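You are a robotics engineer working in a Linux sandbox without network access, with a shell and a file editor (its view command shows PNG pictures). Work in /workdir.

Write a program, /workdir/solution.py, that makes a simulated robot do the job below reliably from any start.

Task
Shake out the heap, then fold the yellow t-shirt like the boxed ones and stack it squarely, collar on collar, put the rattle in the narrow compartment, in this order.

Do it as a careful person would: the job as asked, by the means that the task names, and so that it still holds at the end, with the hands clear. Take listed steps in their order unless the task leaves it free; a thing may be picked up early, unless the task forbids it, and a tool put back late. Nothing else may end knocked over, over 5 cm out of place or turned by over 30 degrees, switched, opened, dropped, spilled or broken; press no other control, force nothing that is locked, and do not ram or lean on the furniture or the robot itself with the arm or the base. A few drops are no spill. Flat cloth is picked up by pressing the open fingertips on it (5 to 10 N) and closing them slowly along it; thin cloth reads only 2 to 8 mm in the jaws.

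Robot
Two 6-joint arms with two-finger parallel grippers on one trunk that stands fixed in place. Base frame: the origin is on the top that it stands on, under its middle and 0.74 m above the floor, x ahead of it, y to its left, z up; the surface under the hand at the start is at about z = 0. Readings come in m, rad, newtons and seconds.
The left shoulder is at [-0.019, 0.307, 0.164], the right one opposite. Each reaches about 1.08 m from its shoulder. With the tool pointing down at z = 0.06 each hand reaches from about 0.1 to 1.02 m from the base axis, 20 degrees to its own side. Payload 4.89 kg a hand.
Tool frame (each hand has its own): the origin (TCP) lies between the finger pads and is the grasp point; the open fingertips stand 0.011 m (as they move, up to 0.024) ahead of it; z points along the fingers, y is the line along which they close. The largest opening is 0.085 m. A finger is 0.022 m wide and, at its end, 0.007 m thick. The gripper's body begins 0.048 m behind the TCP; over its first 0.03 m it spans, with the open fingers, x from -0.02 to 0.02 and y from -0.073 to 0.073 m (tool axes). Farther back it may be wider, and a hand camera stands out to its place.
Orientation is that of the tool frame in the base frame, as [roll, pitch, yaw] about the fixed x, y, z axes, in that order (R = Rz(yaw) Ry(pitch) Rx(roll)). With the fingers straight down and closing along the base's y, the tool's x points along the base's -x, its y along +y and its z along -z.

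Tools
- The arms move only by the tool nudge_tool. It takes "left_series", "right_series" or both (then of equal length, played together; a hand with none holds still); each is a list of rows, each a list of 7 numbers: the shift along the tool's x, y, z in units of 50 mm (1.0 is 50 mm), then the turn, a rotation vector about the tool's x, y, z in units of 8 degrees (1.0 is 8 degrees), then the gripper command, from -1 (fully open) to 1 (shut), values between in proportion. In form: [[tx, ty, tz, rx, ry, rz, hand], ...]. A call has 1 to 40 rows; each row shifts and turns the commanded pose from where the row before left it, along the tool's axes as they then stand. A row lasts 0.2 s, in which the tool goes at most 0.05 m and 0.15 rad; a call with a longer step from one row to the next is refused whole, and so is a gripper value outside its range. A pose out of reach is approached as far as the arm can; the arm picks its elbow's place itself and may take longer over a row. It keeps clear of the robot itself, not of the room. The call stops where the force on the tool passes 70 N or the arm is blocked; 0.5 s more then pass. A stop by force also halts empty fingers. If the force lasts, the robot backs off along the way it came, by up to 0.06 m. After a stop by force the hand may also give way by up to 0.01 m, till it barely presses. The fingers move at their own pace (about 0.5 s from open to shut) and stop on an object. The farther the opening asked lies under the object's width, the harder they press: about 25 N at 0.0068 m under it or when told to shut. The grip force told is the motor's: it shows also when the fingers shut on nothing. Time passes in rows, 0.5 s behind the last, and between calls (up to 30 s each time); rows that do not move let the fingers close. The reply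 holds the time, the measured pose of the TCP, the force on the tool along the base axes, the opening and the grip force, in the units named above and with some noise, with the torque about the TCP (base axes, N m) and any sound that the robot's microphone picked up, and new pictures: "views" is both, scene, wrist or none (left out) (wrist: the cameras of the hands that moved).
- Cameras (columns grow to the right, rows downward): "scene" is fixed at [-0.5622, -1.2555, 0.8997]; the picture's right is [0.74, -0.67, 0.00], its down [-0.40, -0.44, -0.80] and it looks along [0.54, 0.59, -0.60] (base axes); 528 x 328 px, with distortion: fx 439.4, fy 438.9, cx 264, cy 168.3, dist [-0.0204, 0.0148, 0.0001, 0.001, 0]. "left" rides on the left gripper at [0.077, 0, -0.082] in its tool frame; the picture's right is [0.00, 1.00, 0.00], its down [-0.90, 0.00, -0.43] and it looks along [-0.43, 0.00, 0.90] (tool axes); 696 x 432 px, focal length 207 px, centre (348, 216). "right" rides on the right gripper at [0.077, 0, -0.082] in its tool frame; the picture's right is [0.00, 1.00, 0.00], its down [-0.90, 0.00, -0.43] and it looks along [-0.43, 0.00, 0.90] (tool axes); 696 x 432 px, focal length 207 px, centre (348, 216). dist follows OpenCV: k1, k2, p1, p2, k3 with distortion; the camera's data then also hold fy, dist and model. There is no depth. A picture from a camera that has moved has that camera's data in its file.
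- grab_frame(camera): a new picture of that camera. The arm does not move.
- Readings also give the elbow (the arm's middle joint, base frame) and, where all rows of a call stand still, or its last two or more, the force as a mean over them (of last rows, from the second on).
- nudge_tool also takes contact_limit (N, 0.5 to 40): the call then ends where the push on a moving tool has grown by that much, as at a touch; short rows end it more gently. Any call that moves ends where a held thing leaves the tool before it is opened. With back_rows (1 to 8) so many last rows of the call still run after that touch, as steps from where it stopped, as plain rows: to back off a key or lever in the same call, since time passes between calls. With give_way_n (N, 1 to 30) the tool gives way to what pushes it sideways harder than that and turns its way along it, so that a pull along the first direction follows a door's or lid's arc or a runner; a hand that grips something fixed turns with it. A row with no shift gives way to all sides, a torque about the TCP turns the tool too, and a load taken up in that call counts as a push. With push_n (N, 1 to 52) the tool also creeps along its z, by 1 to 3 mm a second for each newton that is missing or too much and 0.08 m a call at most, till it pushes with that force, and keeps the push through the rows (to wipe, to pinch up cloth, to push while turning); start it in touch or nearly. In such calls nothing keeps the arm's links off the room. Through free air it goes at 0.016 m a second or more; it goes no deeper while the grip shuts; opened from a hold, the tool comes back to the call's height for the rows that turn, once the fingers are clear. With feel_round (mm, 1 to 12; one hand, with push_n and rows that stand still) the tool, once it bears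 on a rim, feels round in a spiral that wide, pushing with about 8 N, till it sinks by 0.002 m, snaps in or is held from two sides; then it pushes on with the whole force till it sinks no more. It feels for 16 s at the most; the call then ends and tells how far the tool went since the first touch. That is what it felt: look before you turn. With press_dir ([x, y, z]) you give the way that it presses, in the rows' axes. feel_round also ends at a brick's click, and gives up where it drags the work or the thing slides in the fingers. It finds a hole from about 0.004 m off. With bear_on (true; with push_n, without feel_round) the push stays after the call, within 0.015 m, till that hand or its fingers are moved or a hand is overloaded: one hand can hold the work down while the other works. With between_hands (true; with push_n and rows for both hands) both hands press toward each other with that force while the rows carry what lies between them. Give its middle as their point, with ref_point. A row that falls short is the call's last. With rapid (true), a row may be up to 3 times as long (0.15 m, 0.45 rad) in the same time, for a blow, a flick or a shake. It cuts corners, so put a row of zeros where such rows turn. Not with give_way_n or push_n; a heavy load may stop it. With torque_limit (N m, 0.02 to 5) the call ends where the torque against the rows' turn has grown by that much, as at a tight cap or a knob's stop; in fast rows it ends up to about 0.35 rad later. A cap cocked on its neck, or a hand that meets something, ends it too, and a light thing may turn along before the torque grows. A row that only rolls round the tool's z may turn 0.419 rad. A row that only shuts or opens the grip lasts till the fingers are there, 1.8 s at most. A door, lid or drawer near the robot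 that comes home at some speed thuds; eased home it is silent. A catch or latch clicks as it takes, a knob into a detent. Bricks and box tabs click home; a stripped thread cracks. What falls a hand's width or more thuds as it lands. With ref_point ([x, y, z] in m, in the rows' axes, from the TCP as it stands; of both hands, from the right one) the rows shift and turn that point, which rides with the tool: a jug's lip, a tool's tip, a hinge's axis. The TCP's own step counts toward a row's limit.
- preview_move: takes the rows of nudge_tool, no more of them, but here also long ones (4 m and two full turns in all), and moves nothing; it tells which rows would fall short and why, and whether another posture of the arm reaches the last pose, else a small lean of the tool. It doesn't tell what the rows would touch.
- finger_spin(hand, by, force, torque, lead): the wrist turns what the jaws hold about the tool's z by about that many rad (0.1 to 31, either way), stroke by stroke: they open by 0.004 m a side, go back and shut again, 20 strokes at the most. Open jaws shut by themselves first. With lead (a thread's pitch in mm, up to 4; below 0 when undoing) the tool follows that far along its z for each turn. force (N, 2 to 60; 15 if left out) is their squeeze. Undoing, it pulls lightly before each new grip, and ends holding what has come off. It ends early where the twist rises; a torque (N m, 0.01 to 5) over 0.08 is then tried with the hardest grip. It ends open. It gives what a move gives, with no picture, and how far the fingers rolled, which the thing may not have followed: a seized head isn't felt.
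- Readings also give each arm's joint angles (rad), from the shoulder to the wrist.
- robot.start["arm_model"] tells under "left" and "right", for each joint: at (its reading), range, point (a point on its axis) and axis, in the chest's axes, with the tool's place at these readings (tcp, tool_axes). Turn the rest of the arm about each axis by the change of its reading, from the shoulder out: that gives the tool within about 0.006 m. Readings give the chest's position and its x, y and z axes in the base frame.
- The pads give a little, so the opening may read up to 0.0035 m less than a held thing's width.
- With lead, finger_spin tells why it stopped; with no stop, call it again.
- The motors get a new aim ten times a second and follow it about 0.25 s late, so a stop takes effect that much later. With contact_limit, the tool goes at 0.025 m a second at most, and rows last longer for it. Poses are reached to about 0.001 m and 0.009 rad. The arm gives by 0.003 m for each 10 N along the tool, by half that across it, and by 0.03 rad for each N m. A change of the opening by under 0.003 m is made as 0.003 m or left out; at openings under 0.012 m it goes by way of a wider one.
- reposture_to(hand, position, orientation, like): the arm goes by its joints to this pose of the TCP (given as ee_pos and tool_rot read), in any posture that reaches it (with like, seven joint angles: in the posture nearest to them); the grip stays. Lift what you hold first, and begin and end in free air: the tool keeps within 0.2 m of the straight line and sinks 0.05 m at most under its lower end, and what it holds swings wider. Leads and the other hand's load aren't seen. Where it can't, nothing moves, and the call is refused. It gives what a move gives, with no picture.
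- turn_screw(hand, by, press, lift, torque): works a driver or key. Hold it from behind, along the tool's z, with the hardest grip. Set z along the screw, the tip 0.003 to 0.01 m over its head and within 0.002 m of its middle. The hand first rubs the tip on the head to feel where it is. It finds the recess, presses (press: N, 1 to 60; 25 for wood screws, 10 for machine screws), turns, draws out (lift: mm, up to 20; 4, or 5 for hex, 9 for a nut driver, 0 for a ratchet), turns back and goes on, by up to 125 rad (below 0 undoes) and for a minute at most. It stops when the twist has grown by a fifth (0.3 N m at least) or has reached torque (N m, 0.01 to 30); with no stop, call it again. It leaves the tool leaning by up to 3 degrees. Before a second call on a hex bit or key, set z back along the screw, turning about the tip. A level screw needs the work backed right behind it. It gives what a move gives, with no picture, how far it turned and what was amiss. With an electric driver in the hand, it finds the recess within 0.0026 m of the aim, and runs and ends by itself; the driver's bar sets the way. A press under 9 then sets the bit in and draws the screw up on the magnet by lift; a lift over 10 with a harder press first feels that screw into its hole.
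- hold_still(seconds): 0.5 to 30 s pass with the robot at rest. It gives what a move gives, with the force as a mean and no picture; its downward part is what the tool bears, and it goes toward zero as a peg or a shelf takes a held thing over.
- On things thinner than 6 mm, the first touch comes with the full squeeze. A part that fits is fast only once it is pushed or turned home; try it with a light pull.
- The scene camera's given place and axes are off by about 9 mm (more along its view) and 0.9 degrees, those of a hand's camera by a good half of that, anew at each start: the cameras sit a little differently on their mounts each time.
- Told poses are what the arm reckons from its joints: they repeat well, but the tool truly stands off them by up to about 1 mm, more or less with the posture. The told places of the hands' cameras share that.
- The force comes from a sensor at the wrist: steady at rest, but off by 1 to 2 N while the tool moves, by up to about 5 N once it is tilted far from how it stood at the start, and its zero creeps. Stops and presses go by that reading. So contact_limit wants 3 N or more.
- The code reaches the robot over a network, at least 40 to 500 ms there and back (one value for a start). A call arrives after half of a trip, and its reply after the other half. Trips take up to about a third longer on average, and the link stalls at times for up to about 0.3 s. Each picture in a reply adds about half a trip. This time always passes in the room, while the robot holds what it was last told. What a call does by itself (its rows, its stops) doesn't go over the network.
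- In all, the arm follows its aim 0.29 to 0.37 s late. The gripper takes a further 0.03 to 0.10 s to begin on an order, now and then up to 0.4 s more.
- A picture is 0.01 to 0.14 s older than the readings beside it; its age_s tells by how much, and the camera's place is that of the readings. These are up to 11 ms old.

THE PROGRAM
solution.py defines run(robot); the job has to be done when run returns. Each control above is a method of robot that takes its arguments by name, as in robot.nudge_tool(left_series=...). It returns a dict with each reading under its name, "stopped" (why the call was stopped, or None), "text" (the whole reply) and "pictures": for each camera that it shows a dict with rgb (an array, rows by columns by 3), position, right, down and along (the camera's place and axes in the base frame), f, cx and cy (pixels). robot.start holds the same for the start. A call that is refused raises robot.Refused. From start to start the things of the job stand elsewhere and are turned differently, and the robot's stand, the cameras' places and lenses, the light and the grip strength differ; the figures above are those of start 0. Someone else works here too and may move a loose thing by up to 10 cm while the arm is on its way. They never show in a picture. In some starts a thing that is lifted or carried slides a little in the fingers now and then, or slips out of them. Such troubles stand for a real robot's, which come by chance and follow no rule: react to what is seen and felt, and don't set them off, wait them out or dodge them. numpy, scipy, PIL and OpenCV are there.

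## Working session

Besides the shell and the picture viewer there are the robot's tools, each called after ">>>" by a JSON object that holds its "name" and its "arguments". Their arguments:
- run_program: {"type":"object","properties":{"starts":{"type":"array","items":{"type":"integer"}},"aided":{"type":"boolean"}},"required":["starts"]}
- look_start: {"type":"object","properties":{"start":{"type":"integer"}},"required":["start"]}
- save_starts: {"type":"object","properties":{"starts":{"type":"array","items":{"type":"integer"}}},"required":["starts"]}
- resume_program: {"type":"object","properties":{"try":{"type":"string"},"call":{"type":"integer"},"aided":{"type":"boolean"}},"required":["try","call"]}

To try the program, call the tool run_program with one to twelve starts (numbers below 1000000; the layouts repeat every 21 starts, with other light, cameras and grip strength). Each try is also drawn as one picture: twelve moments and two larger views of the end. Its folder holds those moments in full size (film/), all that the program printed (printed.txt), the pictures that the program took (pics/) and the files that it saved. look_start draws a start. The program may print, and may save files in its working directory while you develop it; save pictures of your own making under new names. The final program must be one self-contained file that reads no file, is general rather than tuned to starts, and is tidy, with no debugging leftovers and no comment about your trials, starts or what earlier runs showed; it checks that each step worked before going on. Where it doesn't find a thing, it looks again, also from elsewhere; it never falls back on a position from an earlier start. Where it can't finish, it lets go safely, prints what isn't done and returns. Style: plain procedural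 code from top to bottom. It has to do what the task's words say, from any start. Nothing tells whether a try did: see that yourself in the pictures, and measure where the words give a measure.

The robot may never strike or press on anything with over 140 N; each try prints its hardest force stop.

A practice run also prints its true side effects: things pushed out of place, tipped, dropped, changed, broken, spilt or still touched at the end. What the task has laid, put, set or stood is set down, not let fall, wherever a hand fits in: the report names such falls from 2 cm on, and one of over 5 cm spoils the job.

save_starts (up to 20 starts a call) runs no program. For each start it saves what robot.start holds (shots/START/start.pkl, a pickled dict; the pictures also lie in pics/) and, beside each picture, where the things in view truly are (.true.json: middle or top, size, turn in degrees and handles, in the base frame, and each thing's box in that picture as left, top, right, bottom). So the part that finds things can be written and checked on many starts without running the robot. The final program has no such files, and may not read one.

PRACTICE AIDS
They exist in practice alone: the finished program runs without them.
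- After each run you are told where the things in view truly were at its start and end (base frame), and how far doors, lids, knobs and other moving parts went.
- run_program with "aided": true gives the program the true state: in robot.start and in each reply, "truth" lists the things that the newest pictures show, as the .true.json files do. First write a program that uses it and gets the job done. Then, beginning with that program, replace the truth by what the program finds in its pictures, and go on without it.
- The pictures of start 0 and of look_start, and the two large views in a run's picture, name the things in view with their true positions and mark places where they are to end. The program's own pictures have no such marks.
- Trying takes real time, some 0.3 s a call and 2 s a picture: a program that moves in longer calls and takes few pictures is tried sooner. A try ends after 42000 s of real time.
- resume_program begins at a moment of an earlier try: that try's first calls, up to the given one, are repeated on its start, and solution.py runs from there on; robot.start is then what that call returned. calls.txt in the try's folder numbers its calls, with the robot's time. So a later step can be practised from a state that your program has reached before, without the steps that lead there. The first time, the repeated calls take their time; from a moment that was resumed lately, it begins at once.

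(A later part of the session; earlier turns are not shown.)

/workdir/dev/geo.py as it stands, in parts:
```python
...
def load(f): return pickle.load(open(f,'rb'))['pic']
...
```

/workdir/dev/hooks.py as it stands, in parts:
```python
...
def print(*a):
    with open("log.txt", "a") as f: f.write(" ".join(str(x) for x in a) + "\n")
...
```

View /workdir/v/a.png

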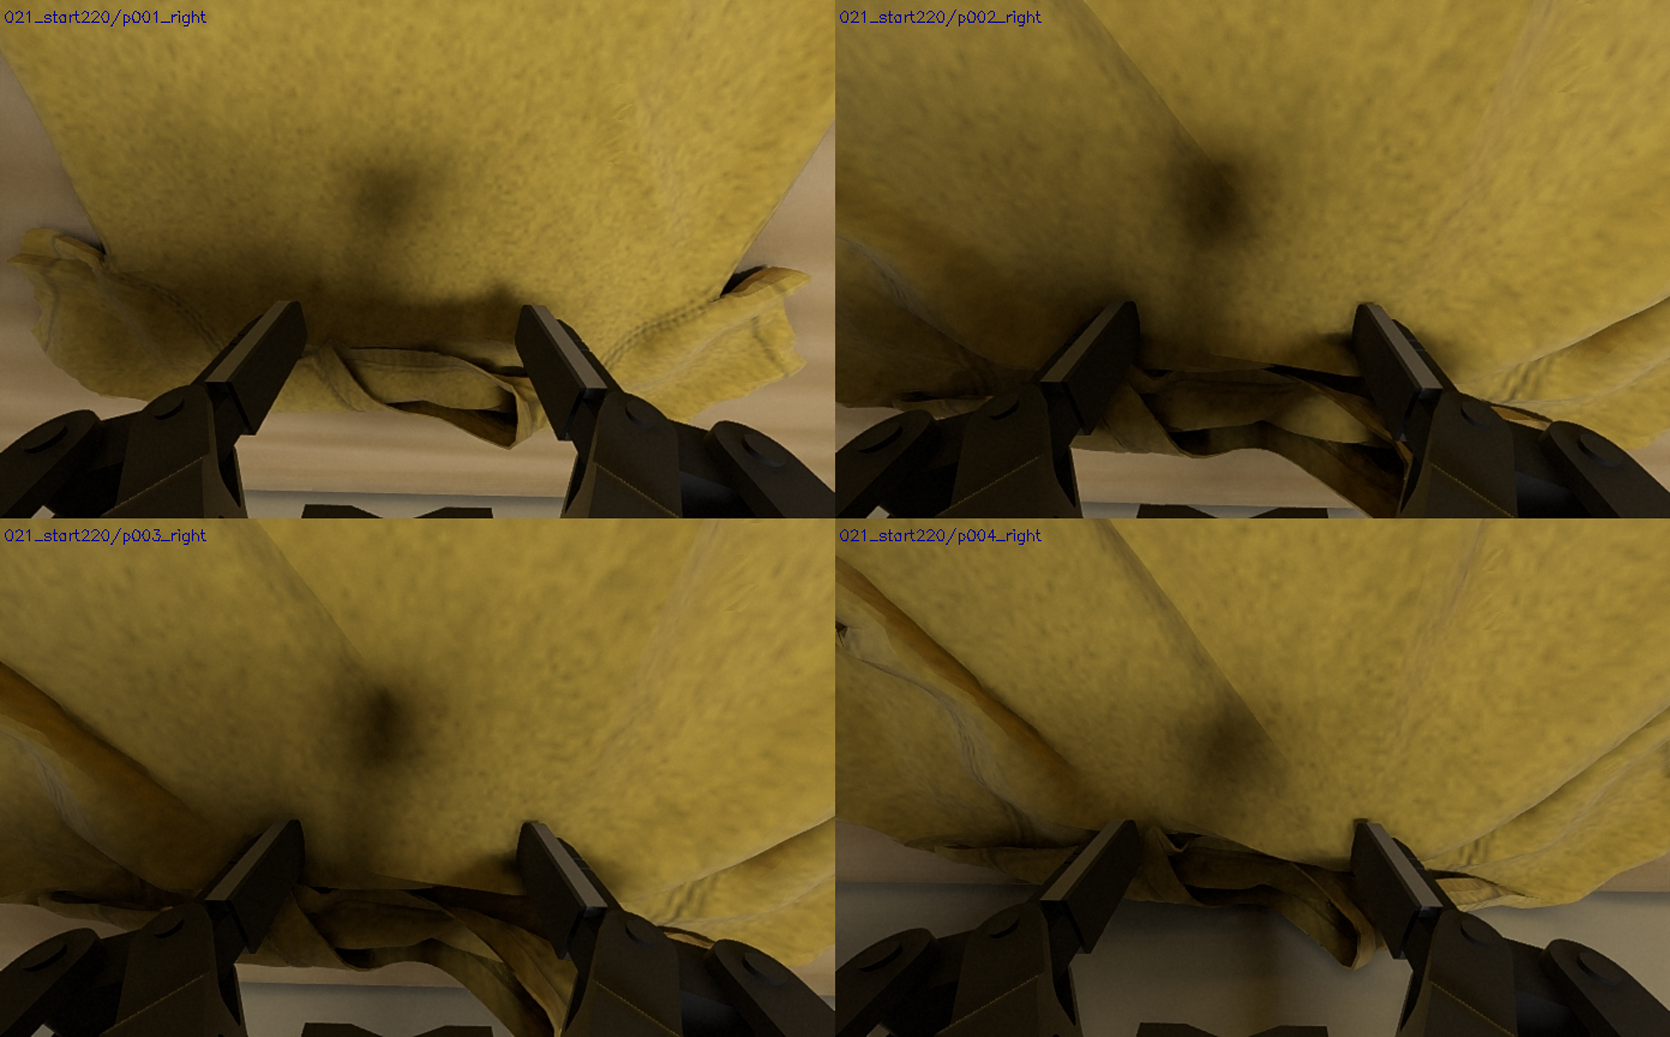

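```bash
cd /workdir; cp -r src dev/src_020; R=runs/020_start; python dev/big.py v/a.png 6 0.85 ${R}219/p007* ${R}232/p016* ${R}219/p01[024]* ${R}215/p009* ${R}220/p0{06,08,10}* ${R}223/p01[35]* ${R}218/p015* ${R}213/p006* ${R}219/p005* ${R}223/p00[58]* ${R}232/p0{06,12}* ${R}232/p014* ${R}214/p01[245]* ${R}217/p0{05,14}*
```

```text
(no output)
```

View /workdir/v/a.png

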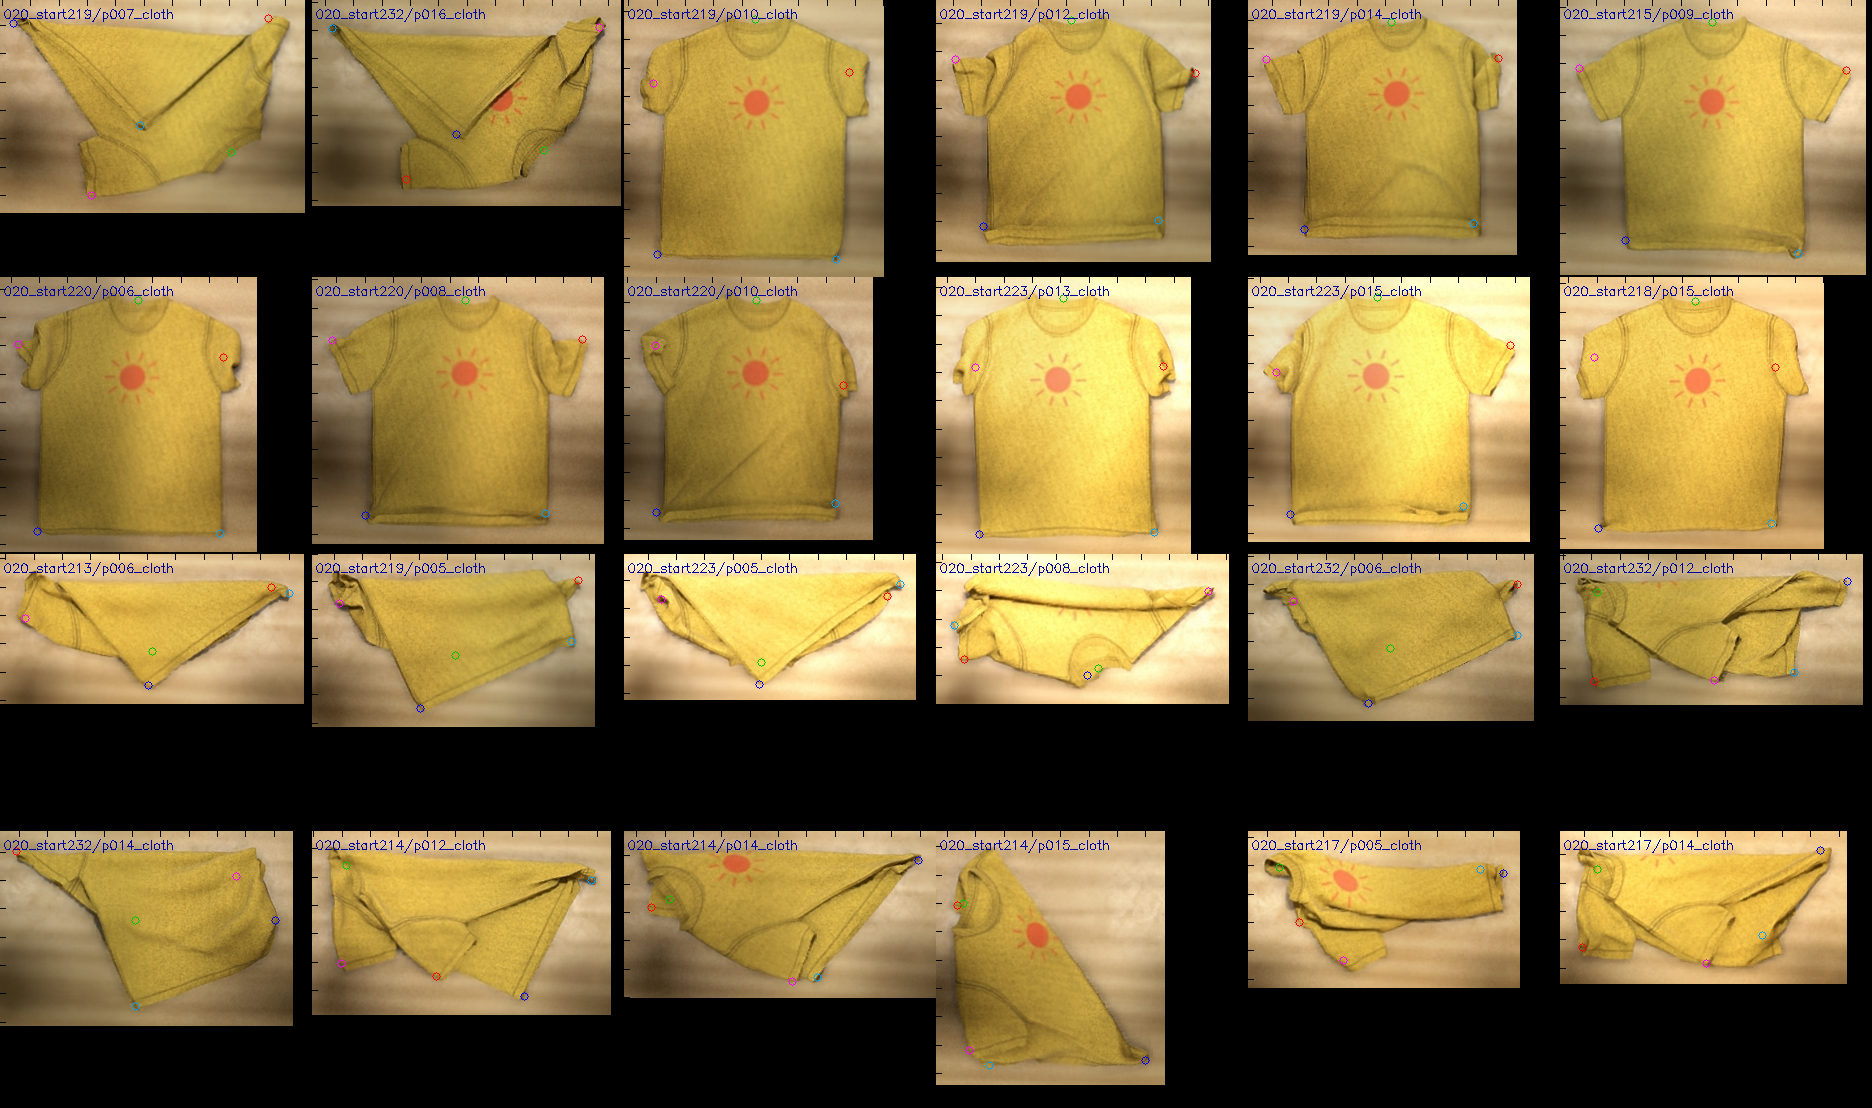

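```bash
cd /workdir; R=runs/020_start; for s in 212 230; do grep -E "p0(1[0-9]|2[0-9]) cloth" ${R}$s/log.txt | sed "s/whole.*'centre'/ c/; s/'corners.*top_z/top_z/; s/'own_corners.*lies/ lies/" | cut -c1-250; done;  grep -E "cloth" runs/019_start207/log.txt | sed "s/whole.*'centre'/ c/; s/'corners.*top_z/top_z/; s/'own_corners.*lies/ lies/"; python - <<'E'
import pickle,glob
d=pickle.load(open(sorted(glob.glob('/workdir/runs/020_start212/p022*'))[0],'rb'))
for t in d['truth']: print(t)
E
```

```text
  p010 cloth size 0.0934  c: [0.397, -0.058, 0.007], top_z': 0.032,  lies_open': 0.64, 'neck': [0.519, -0.173, 0.002]}
  p011 cloth size 0.1155  c: [0.485, -0.032, 0.006], top_z': 0.031,  lies_open': 0.78, 'neck': [0.606, 0.066, 0.002]}
  p012 cloth size 0.0467  c: [0.345, -0.03, 0.017], top_z': 0.067,  lies_open': 0.34, 'neck': [0.339, 0.082, 0.002]}
  p013 cloth size 0.0917  c: [0.402, -0.034, 0.006], top_z': 0.027,  lies_open': 0.63, 'neck': [0.521, 0.089, 0.002]}
  p014 cloth size 0.1159  c: [0.396, -0.053, 0.007], top_z': 0.048,  lies_open': 0.78, 'neck': [0.291, -0.044, 0.016]}
  p015 cloth size 0.1276  c: [0.426, -0.032, 0.006], top_z': 0.025,  lies_open': 0.85, 'neck': [0.233, -0.015, 0.003]}
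  p016 cloth size 0.1004  c: [0.424, -0.061, 0.007], top_z': 0.034,  lies_open': 0.68, 'neck': [0.232, -0.017, 0.002]}
  p017 cloth size 0.0749  c: [0.427, -0.035, 0.009], top_z': 0.035,  lies_open': 0.51, 'neck': [0.232, -0.017, 0.002]}
  p018 cloth size 0.0398  c: [0.35, -0.028, 0.016], top_z': 0.062,  lies_open': 0.27, 'neck': [0.234, -0.016, 0.002]}
  p019 cloth size 0.0377  c: [0.502, -0.035, 0.018], top_z': 0.049,  lies_open': 0.26, 'neck': [0.602, -0.046, 0.002]}
  p021 cloth size 0.0376  c: [0.502, -0.035, 0.018], top_z': 0.049,  lies_open': 0.26, 'neck': [0.602, -0.046, 0.002]}
  p022 cloth size 0.0404  c: [0.23, -0.684, 0.059], top_z': 0.08,  lies_open': 0.29, 'neck': [0.344, -0.693, 0.047]}
  p010 cloth size 0.1212  c: [0.396, -0.041, 0.006], top_z': 0.03,  lies_open': 0.83, 'neck': [0.206, -0.054, 0.002]}
  p011 cloth size 0.0949  c: [0.396, -0.064, 0.007], top_z': 0.032,  lies_open': 0.66, 'neck': [0.206, -0.054, 0.002]}
  p012 cloth size 0.0701  c: [0.397, -0.038, 0.008], top_z': 0.032,  lies_open': 0.49, 'neck': [0.206, -0.049, 0.002]}
  p013 cloth size 0.0365  c: [0.304, -0.04, 0.013], top_z': 0.043,  lies_open': 0.25, 'neck': [0.206, -0.048, 0.002]}
  p014 cloth size 0.0370  c: [0.464, -0.035, 0.016], top_z': 0.04,  lies_open': 0.27, 'neck': [0.569, -0.038, 0.002]}
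  p016 cloth size 0.0370  c: [0.464, -0.035, 0.016], top_z': 0.04,  lies_open': 0.27, 'neck': [0.569, -0.038, 0.002]}
  p017 cloth size 0.0394  c: [0.211, -0.722, 0.059], top_z': 0.082,  lies_open': 0.28, 'neck': [0.321, -0.747, 0.047]}
  p009 cloth size 0.0454  c: [0.257, -0.76, 0.057], top_z': 0.08,  lies_open': 0.32, 'neck': [0.38, -0.787, 0.047]}
{'name': 'yellow t-shirt', 'centre': [0.23, -0.684, 0.059], 'corners': [[0.13, -0.765, 0.059], [0.31, -0.798, 0.047], [0.336, -0.596, 0.056], [0.132, -0.596, 0.061]], 'top_z': 0.08, 'own_corners': [[0.31, -0.609, 0.053], [0.32, -0.767, 0.05], [0.265, -0.73, 0.059], [0.265, -0.624, 0.06]], 'lies_open': 0.29, 'neck': [0.344, -0.693, 0.047]}
{'name': 'rattle', 'centre': [0.047, 0.137, 0.016], 'size': [0.102, 0.031, 0.031], 'yaw': -155.0, 'tilt': 0, 'foot_top_z': [0.0, 0.031]}
{'name': 'narrow compartment', 'top': [0.067, -0.681, 0.004], 'size': [0.26, 0.076], 'yaw': -91.0}
{'name': 'folded red t-shirt', 'centre': [0.24, -0.688, 0.035], 'size': [0.189, 0.229, 0.021], 'yaw': -91.0, 'tilt': 0, 'foot_top_z': [0.025, 0.046]}
{'name': 'folded green t-shirt', 'centre': [0.247, -0.688, 0.014], 'size': [0.189, 0.229, 0.021], 'yaw': -92.0, 'tilt': 0, 'foot_top_z': [0.002, 0.026]}
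{'name': 'keepsake box', 'centre': [0.205, -0.685, 0.015], 'size': [0.266, 0.356, 0.03], 'yaw': -91.0, 'tilt': 0, 'foot_top_z': [0.0, 0.03]}
{'name': 'toy cube', 'centre': [0.064, -0.781, 0.021], 'size': [0.034, 0.034, 0.034], 'yaw': -79.0, 'tilt': 0, 'foot_top_z': [0.004, 0.038]}
{'name': 'light switch rocker', 'centre': [0.734, -0.8, 0.403], 'handles': [[0.735, -0.8, 0.383]], 'moves': 'turns', 'axis': [0.0, -1.0, 0.0], 'pivot': [0.735, -0.8, 0.403], 'now': 7.0, 'shut_open': [-7.0, 7.0]}
```

```bash
cd /workdir && wc -l src/*.py && cat src/a_base.py
```

```text
  317 src/a_base.py
  416 src/b_see.py
  526 src/c_do.py
  128 src/d_rattle.py
   29 src/e_run.py
 1416 total
"""Shake out the yellow t-shirt, fold it like the boxed ones, stack it on them, then put the rattle away.

A hand's pose is (x, y, z of the shut fingertips, yaw, lean toward x, lean toward y, opening): metres and degrees.
At yaw 0 the fingers close along y and the camera is on the robot's side.
"""
import re

import cv2
import numpy as np
from scipy.ndimage import gaussian_filter1d
from scipy.optimize import least_squares
from scipy.spatial import cKDTree
from scipy.spatial.transform import Rotation

HANDS = ("left", "right")
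SIDE = {"left": 1, "right": -1}
JOINTS = [0, 1, 3, 4, 5, 6]
UPRIGHT = np.diag([-1.0, 1.0, -1.0])
TIP = 0.024                                  # the shut fingertips stand this far ahead of the TCP
WIDE = 0.085                                 # the largest opening
MIDDLE = -0.04                               # y of the stretch of table that both hands reach well
SIDE_WALL, SHELF_DEPTH, SHELF_HEIGHT = 0.58, 0.235, 0.675
PIXEL = 0.0015                               # grain of the views from above
S = {}                                       # the robot, and what is known of it and of the room


class Trouble(Exception):
    """A step did not go as planned."""


class Blocked(Trouble):
    """There is no clear way to do a step; nothing has moved."""


# ---------------------------------------------------------------- geometry

def unit(v):
    return np.asarray(v, float) / (np.linalg.norm(v) + 1e-12)


def heading(v):
    return float(np.degrees(np.arctan2(v[1], v[0])))


def along(degrees):
    return np.array([np.cos(np.radians(degrees)), np.sin(np.radians(degrees))])


def across(v):
    return np.array([-v[1], v[0]])


def wrap(angle, period=360.0):
    return (angle + period / 2) % period - period / 2


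def turn(vector):
    return cv2.Rodrigues(np.asarray(vector, float))[0]


def turn_vector(matrix):
    return cv2.Rodrigues(matrix)[0].ravel()


def leaning(lean):
    return turn(np.radians([lean[1], -lean[0], 0]))


def tool_frame(pose):
    """The TCP and the tool's axes at a pose."""
    axes = leaning(pose[4:6]) @ turn([0, 0, np.radians(pose[3])]) @ UPRIGHT
    return pose[:3] - TIP * axes[:, 2], axes


def attitude(axes, near):
    """The yaw, within half a turn of a given one, and the lean that give these axes of the tool."""
    lean = unit(axes[:2, 2]) * np.degrees(np.arccos(np.clip(-axes[2, 2], -1, 1)))
    return near + wrap(heading((leaning(lean).T @ axes @ UPRIGHT)[:, 0]) - near), lean


def at(xy=None, z=None, yaw=None, lean=None, grip=None, pace=0.047):
    """A waypoint: what is left out stays as it is; pace is the longest step of a row on the way to it."""
    point = np.full(8, np.nan)
    for where, value in ((slice(0, 2), xy), (2, z), (3, yaw), (slice(4, 6), lean), (6, grip), (7, pace)):
        if value is not None:
            point[where] = value
    return point


def chain(*stages):
    """Joins stages, each {hand: waypoints}, into one path; a hand with fewer waypoints waits."""
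    path = {hand: [] for hand in HANDS if any(hand in stage for stage in stages)}
    for stage in stages:
        length = max(len(points) for points in stage.values())
        for hand in path:
            points = list(stage.get(hand, []))
            path[hand] += points + [at()] * (length - len(points))
    return path


def row_poses(path, spin=8.0):
    """The pose of each hand after every row of a path."""
    path = chain(path)
    now = {hand: S["pose"][hand] for hand in path}
    rows = {hand: [] for hand in path}
    for points in zip(*path.values()):
        goal, count = {}, 1
        for hand, point in zip(path, points):
            goal[hand] = np.where(np.isnan(point[:7]), now[hand], point[:7])
            change = goal[hand] - now[hand]
            tilt = np.linalg.norm(change[4:6])
            shift = np.linalg.norm(change[:3]) + TIP * np.radians(tilt)
            count = max(count, int(np.ceil(max(shift / point[7], np.hypot(change[3], tilt) / spin) - 1e-6)))
        for hand in path:
            rows[hand] += [now[hand] + (goal[hand] - now[hand]) * (i + 1) / count for i in range(count)]
        now = goal
    return rows


# ---------------------------------------------------------------- the arms and the room they need

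def arm_at(hand, angles):
    """The joints' points and axes, the TCP and the tool's axes at these joint angles."""
    model = S["model"][hand]
    rotation, shift, points, axes = np.eye(3), S["chest"], [], []
    for j in JOINTS:
        points.append(rotation @ model["point"][j] + shift)
        axes.append(unit(rotation @ model["axis"][j]))
        step = turn(axes[-1] * (angles[j] - model["at"][j]))
        rotation, shift = step @ rotation, step @ (shift - points[-1]) + points[-1]
    return np.array(points), np.array(axes), rotation @ model["tcp"] + shift, rotation @ np.array(model["tool_axes"]).T


def angles_for(hand, angles, pose):
    """The joint angles for a pose, found from nearby ones; None if it is out of reach or right over the arm's foot."""
    angles, (goal, goal_axes) = angles.copy(), tool_frame(pose)
    low, high = np.array(S["model"][hand]["range"])[JOINTS].T
    for _ in range(25):
        points, axes, tcp, tool = arm_at(hand, angles)
        error = np.r_[goal - tcp, turn_vector(goal_axes @ tool.T)]
        if np.abs(error).max() < 1e-3:
            in_range = np.all((angles[JOINTS] > low + 0.03) & (angles[JOINTS] < high - 0.03))
            return angles if in_range and np.linalg.norm((points[3] - points[0])[:2]) > 0.1 else None
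        jacobian = np.vstack([np.cross(axes, tcp - points).T, axes.T])
        step = jacobian.T @ np.linalg.solve(jacobian @ jacobian.T + 1e-5 * np.eye(6), error)
        angles[JOINTS] += step * min(1, 0.4 / np.abs(step).max())
    return None


def arm_balls(hand, angles):
    """The arm's links as balls (x, y, z, radius): six for the foot and upper arm, and last, six for the hand."""
    joint, _, tcp, tool = arm_at(hand, angles)
    offset, wrist = unit(joint[4] - joint[3]), unit(joint[5] - joint[4])
    elbow = joint[2] + offset * ((joint[3] - joint[2]) @ offset)
    balls = [(np.r_[joint[0][:2], 0.10], 0.08), (np.r_[joint[0][:2], 0.16], 0.08), (joint[1], 0.085)]
    balls += [(joint[1] + (joint[2] - joint[1]) * part, 0.06) for part in (0.25, 0.5, 0.75)]
    balls += [(joint[2], 0.08), (elbow, 0.065), (joint[3] - offset * 0.015, 0.055),
              ((joint[3] + joint[4]) / 2, 0.045), (joint[4] - wrist * 0.015, 0.055)]
    balls += [(elbow + (joint[3] - elbow) * part, 0.048) for part in (0.2, 0.4, 0.6, 0.8)]
    balls += [(tcp + tool @ place, radius) for place, radius in (
        ((0, 0, -0.255), 0.055), ((0, 0, -0.19), 0.045), ((0, 0, -0.13), 0.045),
        ((0.085, 0, -0.10), 0.028), ((0, 0.04, -0.07), 0.031), ((0, -0.04, -0.07), 0.031))]
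    return np.array([(*centre, radius) for centre, radius in balls])


def gap_between(these, those):
    return float((np.linalg.norm(these[:, None, :3] - those[:, :3], axis=2) - these[:, None, 3] - those[:, 3]).min())


def room_gap(balls):
    """How far the balls keep from the walls, the shelf, the table and the robot's post."""
    x, y, z, radius = balls.T
    shelf = np.hypot(np.maximum(S["wall"] - SHELF_DEPTH - x, 0), np.maximum(SHELF_HEIGHT - z, 0))
    post = np.hypot(x + 0.3 * np.maximum(z - 0.1, 0), y) - 0.025
    bracket = np.linalg.norm(np.maximum(np.abs(balls[:, :3] - (0.01, 0, 0.08)) - (0.07, 0.03, 0.015), 0), axis=1)
    return float((np.min([S["wall"] - x, SIDE_WALL - y, shelf, post, bracket, z + 0.015], axis=0) - radius).min())


def clearance(path):
    """The least room that a path leaves around the arms; negative if it can't be followed."""
    rows, angles = row_poses(path), dict(S["angles"])
    balls = {hand: arm_balls(hand, angles[hand]) for hand in HANDS}
    least = 1.0
    for i in range(len(next(iter(rows.values()))))[::-2][::-1]:
        for hand in rows:
            angles[hand] = angles_for(hand, angles[hand], rows[hand][i])
            if angles[hand] is None:
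                return -1.0
            balls[hand] = arm_balls(hand, angles[hand])
            least = min(least, room_gap(balls[hand]), gap_between(balls[hand][:6], balls[hand][-6:]) - 0.01)
        least = min(least, gap_between(balls["left"], balls["right"]) - 0.01)
        if least < 0:
            break
    return least


# ---------------------------------------------------------------- moving

def note(reply):
    for hand in HANDS:
        S["tool"][hand] = (np.array(reply[hand + "_ee_pos"], float),
                           Rotation.from_euler("xyz", reply[hand + "_tool_rot"]).as_matrix())
        S["angles"][hand] = np.array(reply[hand + "_joint angles"], float)
        S["force"][hand] = np.array(reply[hand + "_force"], float)
        S["width"][hand] = reply[hand + "_width"]
        S["squeeze"][hand] = reply[hand + "_finger_force"]


def measured_pose(hand):
    (tcp, axes), asked = S["tool"][hand], S["pose"][hand]
    yaw, lean = attitude(axes, asked[3])
    return np.r_[tcp + TIP * axes[:, 2], yaw, lean, asked[6]]


def begin(robot):
    S.update(robot=robot, model=robot.start["arm_model"], chest=np.array(robot.start["chest position"], float),
             tool={}, angles={}, force={}, width={}, squeeze={}, pose={}, marks={hand: [] for hand in HANDS})
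    note(robot.start)
    S["wall"] = max([0.68] + [arm_balls(hand, S["angles"][hand])[:, 0].max() + 0.07 for hand in HANDS])
    for hand in HANDS:
        S["pose"][hand] = np.r_[np.zeros(6), S["width"][hand]]
        S["pose"][hand] = measured_pose(hand)


def series(hand, poses):
    """Rows for nudge_tool. A hand that presses on something stands off the pose it was last told."""
    place, axes = tool_frame(S["pose"][hand]) if np.linalg.norm(S["force"][hand]) > 2.5 else S["tool"][hand]
    rows = []
    for pose in poses:
        next_place, next_axes = tool_frame(pose)
        rows.append(np.r_[axes.T @ (next_place - place) / 0.05, turn_vector(axes.T @ next_axes) / np.radians(8),
                          np.clip(1 - 2 * pose[6] / WIDE, -1, 1)].tolist())
        place, axes = next_place, next_axes
    return rows


def move(path, **options):
    """Follows a path. Tells whether it ended early at a touch that was asked for; any other stop is Trouble."""
    rows = row_poses(path, 22.0 if options.get("rapid") else 7.8)
    while any(rows.values()):
        part = {hand: poses[:40] for hand, poses in rows.items()}
        try:
            reply = S["robot"].nudge_tool(views="none", **options,
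                                          **{hand + "_series": series(hand, part[hand]) for hand in part})
        except S["robot"].Refused as refusal:
            raise Trouble("a move was refused: %s" % refusal)
        note(reply)
        S["pose"].update({hand: poses[-1] for hand, poses in part.items()})
        astray = any(np.linalg.norm(measured_pose(hand)[:3] - S["pose"][hand][:3]) > 0.02 for hand in part)
        if not reply["stopped"] and not astray:
            rows = {hand: poses[40:] for hand, poses in rows.items()}
            continue
        found = re.search(r"row (\d+)(?: \((left|right) hand\))?.*left the tool", reply["stopped"] or "")
        row = min(int(found[1]), len(next(iter(part.values())))) if found else 0
        S["pose"].update({hand: poses[row - 1] for hand, poses in part.items()})
        harmless = found and all(S["pose"][hand][6] > 0.012 for hand in part if found[2] in (hand, None))
        for hand in part:
            S["pose"][hand] = measured_pose(hand)
            if S["squeeze"][hand] < 3:
                S["pose"][hand][6] = S["width"][hand]
        if harmless:
            rows = row_poses({hand: [np.r_[pose, 0.047] for pose in poses[row:]] for hand, poses in rows.items()}, 7.9)
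        elif "contact_limit" in options and reply["stopped"]:
            return True
        else:
            raise Trouble("a move ended early: %s" % (reply["stopped"] or "it fell short"))
    return False


def in_reach(path):
    """Whether the robot itself finds that it can follow a path."""
    rows = row_poses(path)
    every = 1 + len(next(iter(rows.values()))) // 40
    try:
        reply = S["robot"].preview_move(**{hand + "_series": series(hand, rows[hand][::-every][::-1]) for hand in rows})
    except S["robot"].Refused:
        return False
    return "fall short" not in reply["text"]


REST = {"left": at((0.42, 0.36), 0.20, -10, (0, 0), WIDE), "right": at((0.42, -0.44), 0.20, 10, (0, 0), WIDE)}


def routes(goals):
    """Ways through free air to the goals, the shortest first; a hand without a goal goes to rest."""
    goals = {**REST, **goals}
    up = {hand: [at(z=np.clip(S["pose"][hand][2], 0.13, 0.33))] for hand in HANDS}
    over = {hand: [np.r_[goal[:2], np.clip(goal[2], 0.13, 0.33), goal[3:]]] for hand, goal in goals.items()}
    down = {hand: [goal] for hand, goal in goals.items()}
    yield chain(up, over, down)
    for first, second in (HANDS, HANDS[::-1]):
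        yield chain(up, {first: over[first]}, {second: over[second]}, down)
    out = {hand: [at((max(S["pose"][hand][0], 0.36), S["pose"][hand][1]))] for hand in HANDS}
    inward = {hand: [at((max(goal[0], 0.36), goal[1]), over[hand][0][2], goal[3])] for hand, goal in goals.items()}
    yield chain(up, out, inward, over, down)
    yield chain(up, out, {hand: [REST[hand]] for hand in HANDS}, inward, over, down)


def route(goals, then=None):
    """A clear way to the goals that also leaves the path behind it clear, with the room it leaves; or None."""
    best = None
    for way in routes(goals):
        room = clearance(chain(way, then) if then else way)
        if room > 0.002 and (best is None or room > best[1]):
            best = (way, room)
        if room > 0.012:
            break
    return best


def travel(goals):
    found = route(goals)
    if found is None:
        raise Blocked("no clear way for the hands")
    move(found[0])
```

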